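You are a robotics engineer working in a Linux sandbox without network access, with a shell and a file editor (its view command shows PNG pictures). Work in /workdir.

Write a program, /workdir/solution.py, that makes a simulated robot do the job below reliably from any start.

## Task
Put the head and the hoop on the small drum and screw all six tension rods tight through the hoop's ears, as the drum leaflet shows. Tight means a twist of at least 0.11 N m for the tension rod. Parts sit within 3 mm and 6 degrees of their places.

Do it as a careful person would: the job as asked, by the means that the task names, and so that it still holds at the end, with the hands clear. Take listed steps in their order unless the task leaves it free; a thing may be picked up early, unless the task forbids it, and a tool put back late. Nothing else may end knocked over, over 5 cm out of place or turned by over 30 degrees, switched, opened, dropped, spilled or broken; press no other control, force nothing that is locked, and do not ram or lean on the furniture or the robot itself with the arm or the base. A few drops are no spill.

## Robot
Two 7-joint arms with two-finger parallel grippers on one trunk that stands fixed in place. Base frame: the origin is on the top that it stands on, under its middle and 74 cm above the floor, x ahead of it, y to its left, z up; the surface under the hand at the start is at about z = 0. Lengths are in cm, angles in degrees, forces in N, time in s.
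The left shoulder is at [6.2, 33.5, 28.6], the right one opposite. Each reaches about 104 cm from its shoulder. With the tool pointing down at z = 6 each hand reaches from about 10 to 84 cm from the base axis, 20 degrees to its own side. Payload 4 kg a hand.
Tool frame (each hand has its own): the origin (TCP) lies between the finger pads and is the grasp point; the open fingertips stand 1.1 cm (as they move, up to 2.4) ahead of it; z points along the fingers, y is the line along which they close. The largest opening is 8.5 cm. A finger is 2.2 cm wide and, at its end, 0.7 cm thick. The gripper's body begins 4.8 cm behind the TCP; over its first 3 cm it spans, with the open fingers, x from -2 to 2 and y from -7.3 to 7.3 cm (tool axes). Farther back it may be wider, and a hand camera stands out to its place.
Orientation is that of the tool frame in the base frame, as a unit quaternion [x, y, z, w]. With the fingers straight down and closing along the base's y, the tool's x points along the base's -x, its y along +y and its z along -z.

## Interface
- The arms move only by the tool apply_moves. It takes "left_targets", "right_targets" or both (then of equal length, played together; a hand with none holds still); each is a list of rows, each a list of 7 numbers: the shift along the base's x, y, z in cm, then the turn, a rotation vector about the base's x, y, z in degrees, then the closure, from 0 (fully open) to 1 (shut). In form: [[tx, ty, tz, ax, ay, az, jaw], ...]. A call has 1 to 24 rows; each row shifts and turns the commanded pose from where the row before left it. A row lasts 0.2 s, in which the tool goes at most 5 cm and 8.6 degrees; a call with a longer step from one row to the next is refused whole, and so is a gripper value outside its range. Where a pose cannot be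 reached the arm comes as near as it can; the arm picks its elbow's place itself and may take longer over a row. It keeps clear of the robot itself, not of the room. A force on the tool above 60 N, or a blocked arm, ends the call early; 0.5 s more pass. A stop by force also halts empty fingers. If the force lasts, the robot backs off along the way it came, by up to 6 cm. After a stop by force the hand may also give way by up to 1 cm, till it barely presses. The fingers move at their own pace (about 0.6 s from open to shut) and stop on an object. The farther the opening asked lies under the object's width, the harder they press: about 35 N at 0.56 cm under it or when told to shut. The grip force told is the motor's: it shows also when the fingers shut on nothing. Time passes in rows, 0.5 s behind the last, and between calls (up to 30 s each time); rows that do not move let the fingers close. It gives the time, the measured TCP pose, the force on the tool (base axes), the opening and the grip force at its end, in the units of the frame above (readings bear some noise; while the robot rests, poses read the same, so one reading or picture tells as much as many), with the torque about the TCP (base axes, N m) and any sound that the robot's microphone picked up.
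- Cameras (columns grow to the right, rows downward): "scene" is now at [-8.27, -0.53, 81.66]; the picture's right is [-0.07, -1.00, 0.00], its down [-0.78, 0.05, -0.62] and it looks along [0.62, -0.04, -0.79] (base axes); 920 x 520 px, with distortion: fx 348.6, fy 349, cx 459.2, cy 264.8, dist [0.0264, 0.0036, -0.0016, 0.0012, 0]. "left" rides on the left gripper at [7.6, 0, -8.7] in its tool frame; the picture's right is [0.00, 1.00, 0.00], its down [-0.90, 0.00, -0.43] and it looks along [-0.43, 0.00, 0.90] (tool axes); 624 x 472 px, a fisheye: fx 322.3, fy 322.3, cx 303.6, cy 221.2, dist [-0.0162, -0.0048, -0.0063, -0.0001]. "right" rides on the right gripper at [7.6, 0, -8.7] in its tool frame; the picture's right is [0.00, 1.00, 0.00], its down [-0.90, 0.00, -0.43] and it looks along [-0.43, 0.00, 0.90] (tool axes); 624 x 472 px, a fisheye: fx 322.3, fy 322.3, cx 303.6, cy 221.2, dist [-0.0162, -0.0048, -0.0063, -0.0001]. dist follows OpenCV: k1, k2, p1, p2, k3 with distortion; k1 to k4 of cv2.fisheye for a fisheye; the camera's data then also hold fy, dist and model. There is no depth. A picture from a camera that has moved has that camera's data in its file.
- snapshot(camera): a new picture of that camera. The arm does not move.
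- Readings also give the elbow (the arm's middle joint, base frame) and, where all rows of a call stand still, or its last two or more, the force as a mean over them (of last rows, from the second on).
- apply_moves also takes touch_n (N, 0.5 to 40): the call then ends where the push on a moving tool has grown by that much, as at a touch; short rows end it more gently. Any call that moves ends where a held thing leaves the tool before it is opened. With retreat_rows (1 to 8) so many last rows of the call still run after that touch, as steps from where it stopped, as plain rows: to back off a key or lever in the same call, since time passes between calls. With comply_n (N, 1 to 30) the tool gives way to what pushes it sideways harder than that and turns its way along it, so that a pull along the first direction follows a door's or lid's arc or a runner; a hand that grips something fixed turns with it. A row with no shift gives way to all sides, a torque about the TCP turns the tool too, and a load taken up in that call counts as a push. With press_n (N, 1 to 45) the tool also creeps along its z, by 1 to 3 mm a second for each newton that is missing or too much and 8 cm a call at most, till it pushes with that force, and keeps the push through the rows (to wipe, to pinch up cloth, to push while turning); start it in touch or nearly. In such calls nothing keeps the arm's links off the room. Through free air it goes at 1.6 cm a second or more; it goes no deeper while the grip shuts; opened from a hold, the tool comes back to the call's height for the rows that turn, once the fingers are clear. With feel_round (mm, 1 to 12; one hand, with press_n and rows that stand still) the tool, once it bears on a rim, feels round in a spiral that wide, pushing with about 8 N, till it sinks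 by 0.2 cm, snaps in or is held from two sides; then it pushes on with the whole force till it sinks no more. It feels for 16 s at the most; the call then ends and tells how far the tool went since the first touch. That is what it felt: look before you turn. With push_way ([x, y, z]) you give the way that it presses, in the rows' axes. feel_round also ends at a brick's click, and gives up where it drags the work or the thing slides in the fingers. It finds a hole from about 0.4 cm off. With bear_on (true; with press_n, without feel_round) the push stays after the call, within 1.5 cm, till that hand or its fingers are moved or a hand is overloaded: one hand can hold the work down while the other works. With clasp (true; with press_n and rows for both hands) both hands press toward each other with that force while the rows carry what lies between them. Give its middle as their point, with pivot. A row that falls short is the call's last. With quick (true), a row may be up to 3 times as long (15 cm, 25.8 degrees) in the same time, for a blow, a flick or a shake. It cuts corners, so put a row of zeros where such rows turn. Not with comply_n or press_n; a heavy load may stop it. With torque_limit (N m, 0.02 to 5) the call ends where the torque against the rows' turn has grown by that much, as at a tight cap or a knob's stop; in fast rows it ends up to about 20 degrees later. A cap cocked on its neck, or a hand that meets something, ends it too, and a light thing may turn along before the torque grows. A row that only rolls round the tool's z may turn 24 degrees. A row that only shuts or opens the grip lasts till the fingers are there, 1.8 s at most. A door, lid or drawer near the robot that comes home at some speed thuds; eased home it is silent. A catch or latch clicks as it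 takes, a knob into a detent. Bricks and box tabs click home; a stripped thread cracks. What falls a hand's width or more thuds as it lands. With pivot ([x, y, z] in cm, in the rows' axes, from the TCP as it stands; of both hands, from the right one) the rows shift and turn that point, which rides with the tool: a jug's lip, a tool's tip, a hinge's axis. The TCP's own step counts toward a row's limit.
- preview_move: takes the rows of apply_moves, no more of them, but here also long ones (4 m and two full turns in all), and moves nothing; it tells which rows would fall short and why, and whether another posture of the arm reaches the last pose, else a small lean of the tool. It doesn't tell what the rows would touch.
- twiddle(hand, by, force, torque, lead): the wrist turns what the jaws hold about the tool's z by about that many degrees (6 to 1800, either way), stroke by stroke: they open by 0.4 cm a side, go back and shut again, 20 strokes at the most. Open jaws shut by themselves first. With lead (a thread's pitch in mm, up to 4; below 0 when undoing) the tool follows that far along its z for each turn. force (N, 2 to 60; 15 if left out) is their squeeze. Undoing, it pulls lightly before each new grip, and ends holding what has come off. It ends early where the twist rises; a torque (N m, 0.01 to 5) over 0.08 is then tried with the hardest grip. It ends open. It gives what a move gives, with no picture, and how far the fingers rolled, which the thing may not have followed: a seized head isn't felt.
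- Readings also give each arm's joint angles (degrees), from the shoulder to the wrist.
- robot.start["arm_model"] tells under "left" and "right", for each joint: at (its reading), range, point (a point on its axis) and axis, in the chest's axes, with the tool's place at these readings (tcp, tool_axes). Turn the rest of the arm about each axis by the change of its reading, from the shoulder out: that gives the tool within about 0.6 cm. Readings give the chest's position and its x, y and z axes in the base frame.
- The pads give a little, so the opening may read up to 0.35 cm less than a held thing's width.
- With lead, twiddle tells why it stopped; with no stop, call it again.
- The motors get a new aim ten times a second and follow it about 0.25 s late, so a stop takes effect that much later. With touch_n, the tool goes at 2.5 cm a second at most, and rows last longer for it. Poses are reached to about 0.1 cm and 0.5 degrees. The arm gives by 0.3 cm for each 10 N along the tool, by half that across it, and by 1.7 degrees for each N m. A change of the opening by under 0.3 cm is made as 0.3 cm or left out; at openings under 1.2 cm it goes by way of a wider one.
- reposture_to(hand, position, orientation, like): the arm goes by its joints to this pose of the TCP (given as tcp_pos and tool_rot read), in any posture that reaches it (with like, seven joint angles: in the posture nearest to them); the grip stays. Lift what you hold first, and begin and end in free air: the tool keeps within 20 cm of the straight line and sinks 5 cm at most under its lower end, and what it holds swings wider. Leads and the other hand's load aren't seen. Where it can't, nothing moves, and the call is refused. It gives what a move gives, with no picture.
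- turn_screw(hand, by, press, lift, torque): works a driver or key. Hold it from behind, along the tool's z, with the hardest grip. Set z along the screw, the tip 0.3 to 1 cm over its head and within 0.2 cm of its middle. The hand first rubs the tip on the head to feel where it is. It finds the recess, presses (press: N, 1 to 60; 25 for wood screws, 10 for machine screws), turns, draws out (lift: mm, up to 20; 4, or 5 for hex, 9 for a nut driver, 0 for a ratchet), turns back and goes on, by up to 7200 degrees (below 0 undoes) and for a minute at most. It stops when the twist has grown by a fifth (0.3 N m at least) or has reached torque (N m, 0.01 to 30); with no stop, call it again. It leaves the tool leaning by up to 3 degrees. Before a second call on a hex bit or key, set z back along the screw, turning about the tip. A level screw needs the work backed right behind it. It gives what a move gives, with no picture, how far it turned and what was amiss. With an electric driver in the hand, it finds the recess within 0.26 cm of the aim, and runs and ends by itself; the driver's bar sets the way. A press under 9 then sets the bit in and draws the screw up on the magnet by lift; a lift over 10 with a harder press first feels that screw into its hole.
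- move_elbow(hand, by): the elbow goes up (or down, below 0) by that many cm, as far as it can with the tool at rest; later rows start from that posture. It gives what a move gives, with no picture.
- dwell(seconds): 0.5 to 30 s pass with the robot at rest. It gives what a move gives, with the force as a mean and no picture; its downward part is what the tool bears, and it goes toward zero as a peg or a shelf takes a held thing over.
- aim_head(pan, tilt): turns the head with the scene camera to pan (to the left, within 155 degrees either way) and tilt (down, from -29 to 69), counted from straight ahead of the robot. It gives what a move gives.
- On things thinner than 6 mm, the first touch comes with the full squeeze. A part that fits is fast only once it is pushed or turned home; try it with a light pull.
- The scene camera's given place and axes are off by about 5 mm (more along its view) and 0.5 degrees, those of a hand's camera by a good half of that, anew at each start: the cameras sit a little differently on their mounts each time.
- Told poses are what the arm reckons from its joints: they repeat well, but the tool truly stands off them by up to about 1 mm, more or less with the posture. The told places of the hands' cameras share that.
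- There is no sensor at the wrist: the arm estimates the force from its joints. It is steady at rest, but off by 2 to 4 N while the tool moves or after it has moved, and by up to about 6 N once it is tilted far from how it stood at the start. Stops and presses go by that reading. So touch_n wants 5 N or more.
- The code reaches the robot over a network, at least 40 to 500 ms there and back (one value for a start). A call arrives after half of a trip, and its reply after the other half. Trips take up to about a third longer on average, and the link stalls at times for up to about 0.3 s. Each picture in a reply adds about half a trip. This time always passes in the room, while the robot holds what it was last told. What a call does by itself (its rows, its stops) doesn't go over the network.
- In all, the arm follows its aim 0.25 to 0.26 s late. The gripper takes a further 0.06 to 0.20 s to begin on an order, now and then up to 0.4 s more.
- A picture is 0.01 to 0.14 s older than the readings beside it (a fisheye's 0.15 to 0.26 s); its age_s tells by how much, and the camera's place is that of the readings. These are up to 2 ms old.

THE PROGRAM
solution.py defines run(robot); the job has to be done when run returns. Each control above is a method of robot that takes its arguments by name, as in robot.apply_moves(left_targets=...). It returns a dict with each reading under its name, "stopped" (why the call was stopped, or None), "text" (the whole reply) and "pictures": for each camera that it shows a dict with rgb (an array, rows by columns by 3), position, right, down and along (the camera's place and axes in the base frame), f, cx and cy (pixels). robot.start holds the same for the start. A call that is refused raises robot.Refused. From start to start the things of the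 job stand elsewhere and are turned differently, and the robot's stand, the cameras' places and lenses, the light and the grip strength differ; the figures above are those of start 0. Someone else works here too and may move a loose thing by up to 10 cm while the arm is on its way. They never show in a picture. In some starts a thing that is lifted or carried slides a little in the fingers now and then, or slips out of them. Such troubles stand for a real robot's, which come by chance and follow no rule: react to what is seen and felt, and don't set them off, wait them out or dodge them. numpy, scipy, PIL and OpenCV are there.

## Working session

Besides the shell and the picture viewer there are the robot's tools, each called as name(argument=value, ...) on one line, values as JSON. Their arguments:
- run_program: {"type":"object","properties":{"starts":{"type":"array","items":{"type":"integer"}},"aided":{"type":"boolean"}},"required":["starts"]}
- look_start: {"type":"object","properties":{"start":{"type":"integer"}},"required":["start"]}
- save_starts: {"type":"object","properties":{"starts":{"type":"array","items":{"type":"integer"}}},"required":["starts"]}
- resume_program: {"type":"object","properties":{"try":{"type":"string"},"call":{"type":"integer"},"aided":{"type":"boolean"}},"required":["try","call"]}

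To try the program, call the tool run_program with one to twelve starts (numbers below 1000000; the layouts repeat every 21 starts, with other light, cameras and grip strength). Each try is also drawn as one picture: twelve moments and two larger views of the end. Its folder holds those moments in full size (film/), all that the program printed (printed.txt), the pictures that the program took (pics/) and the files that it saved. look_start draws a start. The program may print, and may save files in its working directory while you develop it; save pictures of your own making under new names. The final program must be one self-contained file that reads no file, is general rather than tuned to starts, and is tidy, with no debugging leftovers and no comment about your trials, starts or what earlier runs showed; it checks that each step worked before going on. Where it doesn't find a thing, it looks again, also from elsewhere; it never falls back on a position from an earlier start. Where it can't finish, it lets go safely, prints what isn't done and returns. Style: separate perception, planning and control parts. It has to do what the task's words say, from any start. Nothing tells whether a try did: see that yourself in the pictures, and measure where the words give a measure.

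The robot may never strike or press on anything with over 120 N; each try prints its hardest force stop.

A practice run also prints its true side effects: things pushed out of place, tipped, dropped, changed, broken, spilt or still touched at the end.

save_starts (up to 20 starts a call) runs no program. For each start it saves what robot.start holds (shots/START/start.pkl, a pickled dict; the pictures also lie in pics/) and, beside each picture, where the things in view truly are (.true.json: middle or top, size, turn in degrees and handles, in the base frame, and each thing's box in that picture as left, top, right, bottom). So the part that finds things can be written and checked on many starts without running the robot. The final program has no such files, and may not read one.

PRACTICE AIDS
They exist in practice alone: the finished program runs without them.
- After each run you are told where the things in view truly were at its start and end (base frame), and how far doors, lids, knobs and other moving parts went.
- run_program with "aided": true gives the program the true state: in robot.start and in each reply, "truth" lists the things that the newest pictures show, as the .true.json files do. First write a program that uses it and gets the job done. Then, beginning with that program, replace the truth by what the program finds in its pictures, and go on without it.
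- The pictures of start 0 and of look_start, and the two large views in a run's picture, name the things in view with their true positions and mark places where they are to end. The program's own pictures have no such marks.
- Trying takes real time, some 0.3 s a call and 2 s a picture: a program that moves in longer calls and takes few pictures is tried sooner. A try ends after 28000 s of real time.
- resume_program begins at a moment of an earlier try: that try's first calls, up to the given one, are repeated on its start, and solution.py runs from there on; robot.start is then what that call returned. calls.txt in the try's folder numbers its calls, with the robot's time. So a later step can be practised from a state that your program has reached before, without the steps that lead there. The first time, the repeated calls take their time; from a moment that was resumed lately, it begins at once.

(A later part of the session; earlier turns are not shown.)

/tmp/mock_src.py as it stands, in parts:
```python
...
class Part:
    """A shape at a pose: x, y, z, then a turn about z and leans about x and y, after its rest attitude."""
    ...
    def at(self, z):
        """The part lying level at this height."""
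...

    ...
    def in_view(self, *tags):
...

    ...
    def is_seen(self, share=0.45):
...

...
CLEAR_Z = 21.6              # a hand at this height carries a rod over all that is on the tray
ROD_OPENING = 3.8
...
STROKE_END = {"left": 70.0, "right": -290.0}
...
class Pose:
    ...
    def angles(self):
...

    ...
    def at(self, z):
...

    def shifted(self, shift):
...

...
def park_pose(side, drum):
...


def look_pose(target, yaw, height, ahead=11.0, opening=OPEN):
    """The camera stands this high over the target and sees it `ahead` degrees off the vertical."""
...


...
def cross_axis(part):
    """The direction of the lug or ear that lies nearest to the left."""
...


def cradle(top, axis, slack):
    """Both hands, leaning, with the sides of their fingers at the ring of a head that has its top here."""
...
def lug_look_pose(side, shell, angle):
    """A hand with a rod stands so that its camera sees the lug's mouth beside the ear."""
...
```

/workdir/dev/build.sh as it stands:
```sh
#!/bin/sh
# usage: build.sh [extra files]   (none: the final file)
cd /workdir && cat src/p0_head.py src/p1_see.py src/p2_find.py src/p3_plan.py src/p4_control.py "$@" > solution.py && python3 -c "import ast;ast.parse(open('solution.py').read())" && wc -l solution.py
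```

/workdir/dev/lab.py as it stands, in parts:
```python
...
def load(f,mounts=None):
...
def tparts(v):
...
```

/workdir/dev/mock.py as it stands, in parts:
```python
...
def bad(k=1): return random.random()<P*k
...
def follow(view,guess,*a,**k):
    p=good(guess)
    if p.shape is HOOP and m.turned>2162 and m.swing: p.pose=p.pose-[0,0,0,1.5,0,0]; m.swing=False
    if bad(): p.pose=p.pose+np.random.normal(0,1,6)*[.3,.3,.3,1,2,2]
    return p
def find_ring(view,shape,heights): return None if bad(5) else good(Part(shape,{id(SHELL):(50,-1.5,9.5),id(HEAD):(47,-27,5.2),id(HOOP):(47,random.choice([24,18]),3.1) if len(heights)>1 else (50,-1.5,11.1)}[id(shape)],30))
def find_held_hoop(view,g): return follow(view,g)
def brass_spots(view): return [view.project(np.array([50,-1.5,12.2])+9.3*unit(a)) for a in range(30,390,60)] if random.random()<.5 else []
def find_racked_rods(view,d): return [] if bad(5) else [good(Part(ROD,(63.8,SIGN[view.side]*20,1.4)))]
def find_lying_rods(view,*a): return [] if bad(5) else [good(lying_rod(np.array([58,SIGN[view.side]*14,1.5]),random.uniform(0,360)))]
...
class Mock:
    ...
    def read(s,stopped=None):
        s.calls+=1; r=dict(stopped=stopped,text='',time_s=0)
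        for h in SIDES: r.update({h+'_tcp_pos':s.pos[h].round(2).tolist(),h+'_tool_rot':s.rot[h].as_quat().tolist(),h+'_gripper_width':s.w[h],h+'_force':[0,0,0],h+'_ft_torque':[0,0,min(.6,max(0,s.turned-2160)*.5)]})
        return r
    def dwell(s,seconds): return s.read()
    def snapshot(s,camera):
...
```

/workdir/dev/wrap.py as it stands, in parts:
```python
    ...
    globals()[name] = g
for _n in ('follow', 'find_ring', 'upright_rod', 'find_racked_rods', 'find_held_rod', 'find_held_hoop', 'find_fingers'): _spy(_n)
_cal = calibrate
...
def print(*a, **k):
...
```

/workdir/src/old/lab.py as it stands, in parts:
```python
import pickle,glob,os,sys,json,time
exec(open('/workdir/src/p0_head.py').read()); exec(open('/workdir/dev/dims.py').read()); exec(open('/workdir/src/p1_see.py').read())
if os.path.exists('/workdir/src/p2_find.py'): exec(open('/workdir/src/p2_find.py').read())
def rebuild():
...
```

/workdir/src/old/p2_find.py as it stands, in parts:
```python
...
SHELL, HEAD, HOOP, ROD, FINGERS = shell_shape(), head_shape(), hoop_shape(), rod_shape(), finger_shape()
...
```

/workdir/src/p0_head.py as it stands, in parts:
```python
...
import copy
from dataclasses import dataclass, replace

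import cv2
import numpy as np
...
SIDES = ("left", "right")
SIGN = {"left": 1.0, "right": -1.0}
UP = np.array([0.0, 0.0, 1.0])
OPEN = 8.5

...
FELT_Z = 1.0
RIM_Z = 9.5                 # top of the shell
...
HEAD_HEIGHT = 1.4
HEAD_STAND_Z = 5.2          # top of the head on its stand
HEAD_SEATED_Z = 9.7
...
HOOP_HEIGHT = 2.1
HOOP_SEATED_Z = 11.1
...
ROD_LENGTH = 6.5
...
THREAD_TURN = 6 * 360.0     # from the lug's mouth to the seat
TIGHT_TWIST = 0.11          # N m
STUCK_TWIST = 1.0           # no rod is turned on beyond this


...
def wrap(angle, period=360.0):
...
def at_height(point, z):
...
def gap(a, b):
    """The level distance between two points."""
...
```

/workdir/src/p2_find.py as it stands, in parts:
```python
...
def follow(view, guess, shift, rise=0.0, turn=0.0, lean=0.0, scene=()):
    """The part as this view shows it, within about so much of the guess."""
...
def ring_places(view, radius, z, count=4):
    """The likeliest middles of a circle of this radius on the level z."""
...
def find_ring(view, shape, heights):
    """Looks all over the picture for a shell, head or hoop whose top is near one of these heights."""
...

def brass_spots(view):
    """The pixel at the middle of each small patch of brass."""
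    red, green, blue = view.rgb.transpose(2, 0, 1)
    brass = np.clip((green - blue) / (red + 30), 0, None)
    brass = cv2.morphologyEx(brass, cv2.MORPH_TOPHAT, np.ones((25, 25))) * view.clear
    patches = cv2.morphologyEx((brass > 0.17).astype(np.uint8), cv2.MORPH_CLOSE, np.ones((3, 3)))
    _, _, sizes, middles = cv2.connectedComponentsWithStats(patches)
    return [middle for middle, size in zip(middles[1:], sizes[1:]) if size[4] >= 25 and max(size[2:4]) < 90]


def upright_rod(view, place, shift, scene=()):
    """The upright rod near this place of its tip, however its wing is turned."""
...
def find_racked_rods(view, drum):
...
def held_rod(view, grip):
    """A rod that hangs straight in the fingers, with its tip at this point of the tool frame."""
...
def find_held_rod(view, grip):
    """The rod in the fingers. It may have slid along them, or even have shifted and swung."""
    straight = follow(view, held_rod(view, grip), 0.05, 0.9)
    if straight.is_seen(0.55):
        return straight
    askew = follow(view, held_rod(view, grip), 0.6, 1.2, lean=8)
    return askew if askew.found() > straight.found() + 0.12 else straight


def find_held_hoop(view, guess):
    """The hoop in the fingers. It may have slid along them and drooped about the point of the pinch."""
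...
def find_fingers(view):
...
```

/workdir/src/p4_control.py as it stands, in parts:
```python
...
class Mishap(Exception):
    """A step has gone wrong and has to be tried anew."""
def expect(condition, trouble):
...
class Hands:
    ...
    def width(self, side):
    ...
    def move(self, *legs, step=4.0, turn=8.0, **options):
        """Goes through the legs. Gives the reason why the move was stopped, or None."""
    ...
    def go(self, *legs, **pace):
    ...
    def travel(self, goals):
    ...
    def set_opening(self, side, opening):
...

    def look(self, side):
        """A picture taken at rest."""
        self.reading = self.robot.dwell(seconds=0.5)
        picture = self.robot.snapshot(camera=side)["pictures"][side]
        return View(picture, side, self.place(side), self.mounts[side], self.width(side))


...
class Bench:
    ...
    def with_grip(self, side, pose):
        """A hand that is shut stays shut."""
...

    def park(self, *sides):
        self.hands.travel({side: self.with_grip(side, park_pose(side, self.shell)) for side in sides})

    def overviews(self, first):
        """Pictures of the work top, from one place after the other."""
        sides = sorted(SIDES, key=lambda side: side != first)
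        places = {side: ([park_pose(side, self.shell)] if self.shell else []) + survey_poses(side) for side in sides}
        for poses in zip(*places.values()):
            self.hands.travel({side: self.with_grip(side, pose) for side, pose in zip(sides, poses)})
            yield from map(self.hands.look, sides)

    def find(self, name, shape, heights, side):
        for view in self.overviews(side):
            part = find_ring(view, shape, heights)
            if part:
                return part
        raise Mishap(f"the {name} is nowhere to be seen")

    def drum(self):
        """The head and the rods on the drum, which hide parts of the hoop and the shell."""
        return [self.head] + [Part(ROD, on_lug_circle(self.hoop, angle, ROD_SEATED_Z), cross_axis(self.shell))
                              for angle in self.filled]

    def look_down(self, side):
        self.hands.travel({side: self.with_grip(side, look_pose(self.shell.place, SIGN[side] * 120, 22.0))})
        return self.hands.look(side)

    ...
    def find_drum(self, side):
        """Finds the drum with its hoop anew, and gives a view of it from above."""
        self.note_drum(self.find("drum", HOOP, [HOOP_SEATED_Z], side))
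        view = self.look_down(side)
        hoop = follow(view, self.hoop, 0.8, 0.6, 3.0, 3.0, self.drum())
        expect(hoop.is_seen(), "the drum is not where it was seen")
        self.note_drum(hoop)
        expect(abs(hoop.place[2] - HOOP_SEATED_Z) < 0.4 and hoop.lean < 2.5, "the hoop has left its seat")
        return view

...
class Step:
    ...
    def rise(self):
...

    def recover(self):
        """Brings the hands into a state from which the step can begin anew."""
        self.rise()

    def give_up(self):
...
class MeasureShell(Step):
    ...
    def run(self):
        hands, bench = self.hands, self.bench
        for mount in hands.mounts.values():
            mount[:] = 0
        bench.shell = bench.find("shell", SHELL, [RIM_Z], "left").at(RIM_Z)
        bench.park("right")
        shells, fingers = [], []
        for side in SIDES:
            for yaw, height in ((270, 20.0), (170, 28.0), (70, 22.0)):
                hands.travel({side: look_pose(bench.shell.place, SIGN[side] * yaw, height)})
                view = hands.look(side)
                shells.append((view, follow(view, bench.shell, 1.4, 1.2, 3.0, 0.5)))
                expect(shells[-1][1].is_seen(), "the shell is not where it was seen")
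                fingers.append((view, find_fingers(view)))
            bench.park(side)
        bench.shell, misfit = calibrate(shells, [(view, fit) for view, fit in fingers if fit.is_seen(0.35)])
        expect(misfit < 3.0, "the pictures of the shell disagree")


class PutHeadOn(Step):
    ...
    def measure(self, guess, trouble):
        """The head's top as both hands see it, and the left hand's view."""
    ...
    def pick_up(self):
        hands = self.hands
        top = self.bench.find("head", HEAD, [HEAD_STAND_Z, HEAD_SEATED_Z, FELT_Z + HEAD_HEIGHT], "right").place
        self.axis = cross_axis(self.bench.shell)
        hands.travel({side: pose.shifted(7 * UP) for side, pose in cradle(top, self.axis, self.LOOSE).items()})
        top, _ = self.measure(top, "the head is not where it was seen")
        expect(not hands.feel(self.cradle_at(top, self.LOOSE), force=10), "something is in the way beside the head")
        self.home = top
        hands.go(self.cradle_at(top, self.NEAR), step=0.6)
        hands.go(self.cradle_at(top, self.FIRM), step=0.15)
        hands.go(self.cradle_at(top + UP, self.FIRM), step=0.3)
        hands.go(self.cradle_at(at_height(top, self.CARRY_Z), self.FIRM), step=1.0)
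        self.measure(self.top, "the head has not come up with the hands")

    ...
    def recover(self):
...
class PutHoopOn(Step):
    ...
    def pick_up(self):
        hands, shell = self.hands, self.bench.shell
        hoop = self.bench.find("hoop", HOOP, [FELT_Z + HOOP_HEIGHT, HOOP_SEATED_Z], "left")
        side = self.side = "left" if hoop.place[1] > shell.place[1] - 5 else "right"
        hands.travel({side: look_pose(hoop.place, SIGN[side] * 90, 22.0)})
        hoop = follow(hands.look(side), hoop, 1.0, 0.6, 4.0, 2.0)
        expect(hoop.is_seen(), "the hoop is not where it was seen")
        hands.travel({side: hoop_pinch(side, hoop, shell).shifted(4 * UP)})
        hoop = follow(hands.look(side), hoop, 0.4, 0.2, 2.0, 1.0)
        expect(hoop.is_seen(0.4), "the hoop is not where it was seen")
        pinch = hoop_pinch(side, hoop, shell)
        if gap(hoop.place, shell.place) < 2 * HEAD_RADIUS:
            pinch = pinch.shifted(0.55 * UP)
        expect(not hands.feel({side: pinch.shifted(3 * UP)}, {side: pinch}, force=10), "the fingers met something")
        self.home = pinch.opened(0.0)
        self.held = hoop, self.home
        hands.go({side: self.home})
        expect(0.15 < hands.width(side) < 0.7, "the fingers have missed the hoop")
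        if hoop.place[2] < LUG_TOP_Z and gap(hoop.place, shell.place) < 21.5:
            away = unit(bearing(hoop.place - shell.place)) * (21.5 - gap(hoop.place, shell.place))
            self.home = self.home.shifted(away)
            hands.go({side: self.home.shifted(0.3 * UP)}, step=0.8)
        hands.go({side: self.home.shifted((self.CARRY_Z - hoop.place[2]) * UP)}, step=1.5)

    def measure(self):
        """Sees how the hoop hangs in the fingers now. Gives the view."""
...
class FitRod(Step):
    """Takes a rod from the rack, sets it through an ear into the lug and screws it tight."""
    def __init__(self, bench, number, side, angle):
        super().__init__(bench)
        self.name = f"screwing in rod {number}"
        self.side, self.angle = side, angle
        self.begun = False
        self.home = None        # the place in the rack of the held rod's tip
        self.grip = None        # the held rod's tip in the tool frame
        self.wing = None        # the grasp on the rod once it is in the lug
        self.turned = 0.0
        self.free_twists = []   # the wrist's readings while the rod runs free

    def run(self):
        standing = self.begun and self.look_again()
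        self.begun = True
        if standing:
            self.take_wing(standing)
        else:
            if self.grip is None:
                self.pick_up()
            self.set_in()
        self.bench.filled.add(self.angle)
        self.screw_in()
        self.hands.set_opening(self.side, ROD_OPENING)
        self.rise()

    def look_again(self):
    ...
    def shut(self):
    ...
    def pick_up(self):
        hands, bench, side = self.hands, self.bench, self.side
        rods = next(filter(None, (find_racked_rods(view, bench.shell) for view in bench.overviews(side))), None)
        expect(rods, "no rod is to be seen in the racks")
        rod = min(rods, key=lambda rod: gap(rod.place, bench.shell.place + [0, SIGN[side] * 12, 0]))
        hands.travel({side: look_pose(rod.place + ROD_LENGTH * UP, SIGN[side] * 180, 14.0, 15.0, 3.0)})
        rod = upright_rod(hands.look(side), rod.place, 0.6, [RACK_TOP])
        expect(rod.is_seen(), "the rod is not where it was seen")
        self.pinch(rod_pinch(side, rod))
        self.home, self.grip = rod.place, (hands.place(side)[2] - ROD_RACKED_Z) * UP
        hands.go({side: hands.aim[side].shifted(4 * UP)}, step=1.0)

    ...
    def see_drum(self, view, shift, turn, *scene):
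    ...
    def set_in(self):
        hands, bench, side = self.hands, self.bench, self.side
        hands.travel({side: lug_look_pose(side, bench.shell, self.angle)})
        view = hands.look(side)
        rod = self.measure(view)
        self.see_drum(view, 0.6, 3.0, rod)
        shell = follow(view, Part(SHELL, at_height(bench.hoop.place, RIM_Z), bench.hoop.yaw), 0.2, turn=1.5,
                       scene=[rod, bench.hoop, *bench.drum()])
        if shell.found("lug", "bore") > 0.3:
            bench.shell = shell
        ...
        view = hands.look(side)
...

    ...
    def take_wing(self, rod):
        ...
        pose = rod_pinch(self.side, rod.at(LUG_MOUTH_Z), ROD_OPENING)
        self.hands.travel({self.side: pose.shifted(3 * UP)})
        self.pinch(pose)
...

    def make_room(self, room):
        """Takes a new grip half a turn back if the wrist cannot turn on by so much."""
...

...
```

```bash
cd /workdir/runs && grep "find_held_rod\|into_lug\|through_ear\|FitRod.set_in \|FitRod.pick_up.pinch.shut" 017_start26/log.txt | sed -n '20,48p' | sed -E 's/ J7.*//; s/FitRod.//; s/T \[[^]]*\]//' | tr -s ' ' | cut -c1-190
```

```text
 350.5 set_in.into_lug right 8 {'touch_n': 6.0} P [49.87, -0.88, 13.98] A 88.9 0.2 -0.1 F [1.1, -0.3, -2.9] w 0.8
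 552.0 pick_up.pinch.shut left 1 P [63.84, 30.05, 8.52] A 179.8 -0.1 0.1 F [-0.1, 0.3, -0.1] w 0.8
 556.3 set_in left 12 P [69.13, 11.44, 21.65] A -111.8 0.2 0.1 F [-1.0, 0.9, 0.0] w 0.8
 557.4 LOOK 55 set_in left [69.13 11.47 21.61]
 FIT find_held_rod 0.0s 55 rod [69.15 11.42 14.53 0. 0. 0. ] collar 17/19 end 24/32 facet 1/26 shank 23/25 wing 7/17 ERR [ 0.04 -0.08 -0.02] yaw -68.0 tilt 0
 558.9 set_in left 4 P [61.88, 9.69, 19.5] A -111.8 0.2 0.1 F [1.5, 0.5, 0.7] w 0.8
 560.6 set_in left 5 {'touch_n': 6.0} P [61.93, 9.62, 17.28] A -111.3 0.1 0.1 F [0.1, 0.4, 0.6] w 0.8
 561.7 LOOK 56 set_in left [61.93 9.61 17.28]
 FIT find_held_rod 0.0s 56 rod [61.95 9.58 10.22 0. 0. 0. ] collar 18/19 end 24/32 facet 1/26 shank 17/25 wing 8/17 ERR [ 0.04 -0.02 0.07] yaw -69.0 tilt 0
 563.6 set_in.through_ear left 6 {'touch_n': 6.0} P [61.9, 9.6, 15.62] A -111.3 0.1 0.1 F [0.5, 0.5, 1.5] w 0.8
 565.9 set_in.into_lug left 8 {'touch_n': 6.0} P [61.98, 9.47, 14.04] A -111.3 0.1 0.1 F [0.4, 0.7, 1.8] w 0.8
 718.8 pick_up.pinch.shut right 1 P [63.84, -19.53, 8.66] A 180.0 0.2 -0.1 F [0.2, 0.7, 1.2] w 0.8
 723.9 set_in right 16 P [36.68, 3.64, 21.76] A 78.1 0.3 -0.2 F [0.9, -0.6, 0.2] w 0.8
 725.0 LOOK 61 set_in right [36.66 3.66 21.79]
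 FIT find_held_rod 0.3s 61 rod [36.85 3.81 13.29 0. 0.51 -1.03] collar 21/25 end 28/32 facet 8/26 shank 14/21 wing 15/27 ERR [ 0.07 0.1 -0.06] yaw -78.0 tilt 1
 727.0 set_in right 4 P [43.36, 6.75, 21.01] A 78.2 0.2 -0.3 F [0.0, -0.5, 0.2] w 0.8
 728.6 set_in right 5 {'touch_n': 6.0} P [43.39, 6.71, 18.72] A 78.2 0.3 -0.2 F [-0.2, -0.6, 0.8] w 0.8
 729.7 LOOK 62 set_in right [43.39 6.7 18.76]
 FIT find_held_rod 0.3s 62 rod [43.53 6.85 10.16 0. 0. 0. ] collar 20/24 end 14/32 facet 2/26 shank 17/21 wing 15/37 ERR [ 0.01 0.17 -0.19] yaw -78.0 tilt 1
 731.9 set_in.through_ear right 6 {'touch_n': 6.0} P [43.36, 6.72, 17.17] A 78.2 0.3 -0.2 F [0.8, -1.0, 1.2] w 0.8
 734.3 set_in.into_lug right 8 {'touch_n': 6.0} P [43.37, 6.83, 15.38] A 78.3 0.2 -0.3 F [0.0, 0.6, 1.6] w 0.8
 883.0 pick_up.pinch.shut left 1 P [63.86, 36.53, 8.63] A -179.8 0.0 0.0 F [-0.1, -0.7, 1.0] w 0.8
 887.3 set_in left 12 P [43.94, 22.34, 21.65] A -114.2 -0.3 -0.0 F [1.4, 0.3, -0.1] w 0.8
 888.4 LOOK 67 set_in left [43.95 22.3 21.67]
 FIT find_held_rod 0.3s 67 rod [43.88 22.33 13.2 0. 1.82 0.18] collar 26/26 end 30/32 facet 9/26 shank 18/22 wing 19/30 ERR [-0.01 -0.16 -0.15] yaw -66.0 tilt 2
 890.3 set_in left 4 P [47.45, 15.54, 20.86] A -114.4 0.1 0.1 F [0.0, 3.3, 0.2] w 0.8
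 891.9 set_in left 5 {'touch_n': 6.0} P [47.45, 15.58, 18.63] A -114.3 0.1 0.1 F [0.4, 1.9, 1.3] w 0.8
 892.9 LOOK 68 set_in left [47.46 15.58 18.68]
 FIT find_held_rod 0.3s 68 rod [47.42 15.56 10.11 0. 1.49 -0.07] collar 23/26 end 26/32 facet 7/26 shank 14/22 wing 16/27 ERR [-0.1 -0.23 -0.24] yaw -66.0 tilt 2
```

```bash
cd /workdir && python3 - <<'EOF'
def sub(p, pairs):
    s=open(p).read()
    for a,b in pairs:
        assert s.count(a)==1,(s.count(a),a)
        s=s.replace(a,b)
    open(p,'w').write(s)
def between(p,a,b):
    s=open(p).read(); i=s.index(a); return s[i:s.index(b,i)]
sub('src/p0_head.py',[('SIGN = {"left": 1.0, "right": -1.0}\n','SIGN = {"left": 1.0, "right": -1.0}\nOTHER = {"left": "right", "right": "left"}\n'),
 ('STUCK_TWIST = 1.0           # no rod is turned on beyond this\n','TWIST_WANDER = 0.2          # by so much the wrist\'s reading of a twist may be off\n'),
 ('from dataclasses import dataclass, replace\n','from dataclasses import dataclass, replace\nfrom functools import partial\n')])
sub('src/p2_find.py',[('def brass_spots(view):','''def find_drum(view):
    """Looks all over the picture for the head's spot with the seated hoop around it; rods may hide the eyes."""
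    for place in ring_places(view, HEAD.radius, HEAD_SEATED_Z):
        hoop = follow(view, Part(HOOP, at_height(place, HOOP_SEATED_Z)), 0.4, turn=30)
        if hoop.found("top", "flange") > 0.6 and hoop.found("ear") > 0.45 and hoop.in_view() > 0.4 * len(HOOP.points):
            return hoop
    return None


def brass_spots(view):'''),
 ('''    straight = follow(view, held_rod(view, grip), 0.05, 0.9)
    if straight.is_seen(0.55):
        return straight
    askew = follow(view, held_rod(view, grip), 0.6, 1.2, lean=8)
''','''    straight = follow(view, held_rod(view, grip), 0.05, 0.9)
    if straight.is_seen(0.55):
        return straight
    askew = max((follow(view, held_rod(view, grip + slide * UP), 0.6, 0.7, lean=8) for slide in (-0.4, 0.6, 1.5)),
                key=Part.found)
''')])
P='src/p4_control.py'
sub(P,[
 ('    def look(self, side):\n','''    def raise_elbow(self, side):
        self.reading = self.robot.move_elbow(hand=side, by=10)

    def look(self, side):
'''),
 (between(P,'    def park(self, *sides):','    def overviews'),'''    def park(self, *sides):
        self.hands.travel({side: self.with_grip(side, park_pose(side, self.shell)) for side in sides})

    def approach(self, side, pose):
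        """Takes one hand to a pose, after the other one has made way."""
        other = OTHER[side]
        if gap(self.hands.aim[other].place, park_pose(other, self.shell).place) > 2.0:
            self.park(other)
        self.hands.travel({side: pose})

'''),
 (between(P,'    def find(self, name, shape','    def drum(self)'),'''    def find(self, name, finder, side):
        for view in self.overviews(side):
            found = finder(view)
            if found:
                return found
        raise Mishap(f"no {name} is to be seen")

'''),
 ('self.hands.travel({side: self.with_grip(side, look_pose(self.shell.place, SIGN[side] * 120, 22.0))})','self.approach(side, self.with_grip(side, look_pose(self.shell.place, SIGN[side] * 120, 22.0)))'),
 ('self.find("drum", HOOP, [HOOP_SEATED_Z], side)','self.find("drum", find_drum, side)'),
 ('follow(view, self.hoop, 0.8, 0.6, 3.0, 3.0, self.drum())','follow(view, self.hoop, 0.8, 0.6, 5.0, 3.0, self.drum())'),
 ('''bench.find("shell", SHELL, [RIM_Z], "left").at(RIM_Z)
        bench.park("right")
''','''bench.find("shell", partial(find_ring, shape=SHELL, heights=[RIM_Z]), "left").at(RIM_Z)
'''),
 ('hands.travel({side: look_pose(bench.shell.place, SIGN[side] * yaw, height)})','bench.approach(side, look_pose(bench.shell.place, SIGN[side] * yaw, height))'),
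 ('''                fingers.append((view, find_fingers(view)))
            bench.park(side)
''','''                fingers.append((view, find_fingers(view)))
'''),
 (between(P,'        top = self.bench.find("head"','        top, _ = self.measure(top, "the head is not'),'''        heights = [HEAD_STAND_Z, HEAD_SEATED_Z, FELT_Z + HEAD_HEIGHT]
        top = self.bench.find("head", partial(find_ring, shape=HEAD, heights=heights), "right").place
        self.axis = cross_axis(self.bench.shell)
        hands.travel(cradle(at_height(top, CLEAR_Z + 1.0), self.axis, self.LOOSE))
        hands.raise_elbow("right")
        hands.go(cradle(top + 7 * UP, self.axis, self.LOOSE))
'''),
 ('''        bench.park("right")
        view = bench.look_down("left")
''','''        bench.park("right")
        self.hands.raise_elbow("right")
        view = bench.look_down("left")
'''),
 ('''        hands, shell = self.hands, self.bench.shell
        hoop = self.bench.find("hoop", HOOP, [FELT_Z + HOOP_HEIGHT, HOOP_SEATED_Z], "left")
''','''        hands, shell = self.hands, self.bench.shell
        heights = [FELT_Z + HOOP_HEIGHT, HOOP_SEATED_Z]
        hoop = self.bench.find("hoop", partial(find_ring, shape=HOOP, heights=heights), "left")
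'''),
 ('hands.travel({side: look_pose(hoop.place, SIGN[side] * 90, 22.0)})','self.bench.approach(side, look_pose(hoop.place, SIGN[side] * 90, 22.0))'),
 ("        self.free_twists = []   # the wrist's readings while the rod runs free","        self.free = []          # readings of the twist and the opening while the rod runs free"),
 ('''        self.screw_in()
        self.hands.set_opening(self.side, ROD_OPENING)
        self.rise()
''','''        twist = self.screw_in()
        self.rise()
        print(f"Rod {self.number} is tight: it has borne {twist:.2f} N m.")
'''),
 ('        self.side, self.angle = side, angle\n','        self.number, self.side, self.angle = number, side, angle\n'),
 (between(P,'        hands, bench, side = self.hands, self.bench, self.side\n        rods = next','        rod = upright_rod(hands.look(side)'),'''        hands, bench = self.hands, self.bench
        rods = bench.find("rod", partial(find_racked_rods, drum=bench.shell), self.side)
        rod = min(rods, key=lambda rod: gap(rod.place, bench.shell.place + [0, SIGN[self.side] * 12, 0]))
        side = self.side = "left" if rod.place[1] > bench.shell.place[1] else "right"
        bench.approach(side, look_pose(rod.place + ROD_LENGTH * UP, SIGN[side] * 180, 14.0, 15.0, 3.0))
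'''),
 ('hands.travel({side: lug_look_pose(side, bench.shell, self.angle)})','bench.approach(side, lug_look_pose(side, bench.shell, self.angle))'),
 ('self.see_drum(view, 0.6, 3.0, rod)','self.see_drum(view, 1.0, 6.0, rod)'),
 ('self.hands.travel({self.side: pose.shifted(3 * UP)})','self.bench.approach(self.side, pose.shifted(3 * UP))'),
 (between(P,'    def make_room(self, room):','    def recover(self):\n        hands, side = self.hands, self.side\n        if self.grip is not None:\n            in_ear'),'''    def regrip(self):
        """Takes a new grip half a turn back."""
        hands, side = self.hands, self.side
        back = replace(self.wing, yaw=hands.aim[side].yaw, opening=ROD_OPENING)
        hands.set_opening(side, ROD_OPENING)
        hands.go({side: back})
        hands.go({side: replace(back, yaw=back.yaw + 180)}, turn=12.0)
        self.shut()

    def turn(self, by, pace, **guard):
        """Turns the rod on by so much, or as far as the wrist goes. Tells whether a rising twist stopped it."""
        hands, side = self.hands, self.side
        if hands.aim[side].yaw - 1.0 < STROKE_END[side]:
            self.regrip()
        start = replace(hands.aim[side], lean=0.0, roll=0.0)
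        if start.angles.tolist() != hands.aim[side].angles.tolist():
            hands.go({side: start})
        stopped = hands.move({side: replace(start, yaw=max(start.yaw - by, STROKE_END[side]))}, turn=pace, **guard)
        self.turned += start.yaw - hands.aim[side].yaw
        expect(not stopped or "torque grew" in stopped, stopped)
        return bool(stopped)

    def strain(self):
        return np.array([self.hands.twist(self.side), self.hands.width(self.side)])

    def is_seated(self):
        """The reading of the twist wanders, but a rod on its seat also pries the fingers apart with its wing."""
        twist, pried = self.strain() - np.median(self.free, axis=0)
        return twist > TIGHT_TWIST and twist + 5.5 * pried > 0.6

    def let_go(self):
        """Opens the fingers. Gives the twist of which that has relieved the wrist."""
        loaded = self.hands.twist(self.side)
        self.hands.set_opening(self.side, ROD_OPENING)
        return loaded - self.hands.twist(self.side)

    def screw_in(self):
        """Fast strokes up to where the seat is due, then single degrees. Gives the twist that the rod has borne."""
        self.free.append(self.strain())
        while self.turned < 2 * THREAD_TURN:
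            short = THREAD_TURN - self.turned
            if short > 14:
                if not self.turn(short - 12, 12.0, torque_limit=0.35):
                    self.free.append(self.strain())
                    continue
            elif short > 1:
                self.turn(short - 0.5, 1.5, torque_limit=0.4)
            elif short < -10:
                self.turn(20.0, 2.0, torque_limit=0.3)
            for _ in range(4):
                if self.is_seated():
                    twist = self.let_go()
                    if twist > TIGHT_TWIST + TWIST_WANDER:
                        return twist
                    self.shut()
                self.turn(1.0, 1.0)
        raise Mishap("the rod does not come tight")

'''),
])
EOF
sed -i "s/'find_ring', 'upright_rod'/'find_ring', 'find_drum', 'upright_rod'/" dev/wrap.py
python3 - <<'EOF'
s=open('/workdir/dev/mock.py').read()
s=s.replace("def find_held_hoop(view,g)","def find_drum(view): return find_ring(view,HOOP,[1])\ndef find_held_hoop(view,g)")
s=s.replace("def find_racked_rods(view,d)","def find_racked_rods(view,drum)")
s=s.replace("    def dwell(s,seconds)","    def move_elbow(s,hand,by): return s.read()\n    def dwell(s,seconds)")
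s=s.replace("[0,0,min(.6,max(0,s.turned-2160)*.5)]","[0,0,min(.7,max(0,s.turned-2160)*.3)*(s.w[h]<2)]")
s=s.replace("    if p.shape is HOOP and m.turned>2162 and m.swing: p.pose=p.pose-[0,0,0,1.5,0,0]; m.swing=False\n","")
s=s.replace("if random.random()<.5 else []","if not bad(10) else []")
open('/workdir/dev/mock.py','w').write(s)
EOF
python3 dev/mock.py 40 8
cat > dev/t3.py <<'EOF'
exec(open('/workdir/dev/lab.py').read())
n=miss=0; E=[]
for f in sorted(glob.glob('runs/017_start*/*find_drum*overviews*.pkl'))[::2]+sorted(glob.glob('runs/017_start*/*FitRod.pick_up.overviews*.pkl'))[::2]:
    v=load(f); T=tparts(v)
    if 'hoop' not in T: continue
    p=find_drum(v); n+=1
    if p is None: miss+=1; continue
    E.append([gap(p.place,T['hoop'].place),abs(wrap(p.yaw-T['hoop'].yaw,60))])
print(n,miss,np.percentile(E,[50,90,100],axis=0))
for f in sorted(glob.glob('runs/01[67]_start*/*set_in_*.pkl')):
    v=load(f); T=tparts(v)
    if not T['rods']: continue
    t=min(T['rods'],key=lambda r:np.linalg.norm(r.place-v.tcp+7.5*UP))
    if v.tcp[2]-t.place[2]<7.45: continue
    p=find_held_rod(v,np.array([0,0,7.15])); print(f[5:20],'%.2f'%(v.tcp[2]-t.place[2]),p.place-t.place,'%.1f %.2f'%(p.lean,p.found()))
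EOF
python3 dev/t3.py
```

```text
calls 550 Rod 1 is tight: it has borne 0.70 N m.
Rod 2 is tight: it has borne 0.70 N m.
Rod 3 is tight: it has borne 0.70 N m.
Rod 4 is tight: it has borne 0.70 N m.
Rod 5 is tight: it has borne 0.70 N m.
Rod 6 is tight: it has borne 0.70 N m.
The drum is assembled.

37 Trouble while checking the finished drum: not every rod is to be seen in its lug
30 Rod 3 is tight: it has borne 0.70 N m.
29 Rod 6 is tight: it has borne 0.70 N m.
27 Rod 2 is tight: it has borne 0.70 N m.
27 Rod 5 is tight: it has borne 0.70 N m.
26 Rod 4 is tight: it has borne 0.70 N m.
26 Trouble while screwing in rod 4: the fingers have missed the wing
25 Rod 1 is tight: it has borne 0.70 N m.
129 9 [[0.06 0.3 ]
 [0.13 0.59]
 [0.23 1.47]]
016_start11/035 8.53 [-0.05 -0.04  0.15] 0.3 0.61
016_start11/036 8.45 [-0.07 -0.02  0.06] 0.1 0.65
017_start11/028 7.46 [-0.09 -0.05  0.08] 1.8 0.67
017_start11/129 7.52 [-0.02 -0.02  0.09] 0.3 0.66
017_start26/061 8.49 [ 0.16  0.12 -0.04] 1.4 0.66
017_start26/062 8.46 [-0.04 -0.04  0.14] 0.4 0.52
017_start26/067 8.37 [-0.02 -0.08  0.15] 1.4 0.76
017_start26/068 8.38 [-0.06 -0.09 -0.14] 1.8 0.67
017_start28/028 7.55 [ 0.01 -0.09  0.06] 0.1 0.60
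```

```bash
cd /workdir && dev/build.sh dev/wrap.py
```

```text
1522 solution.py
```

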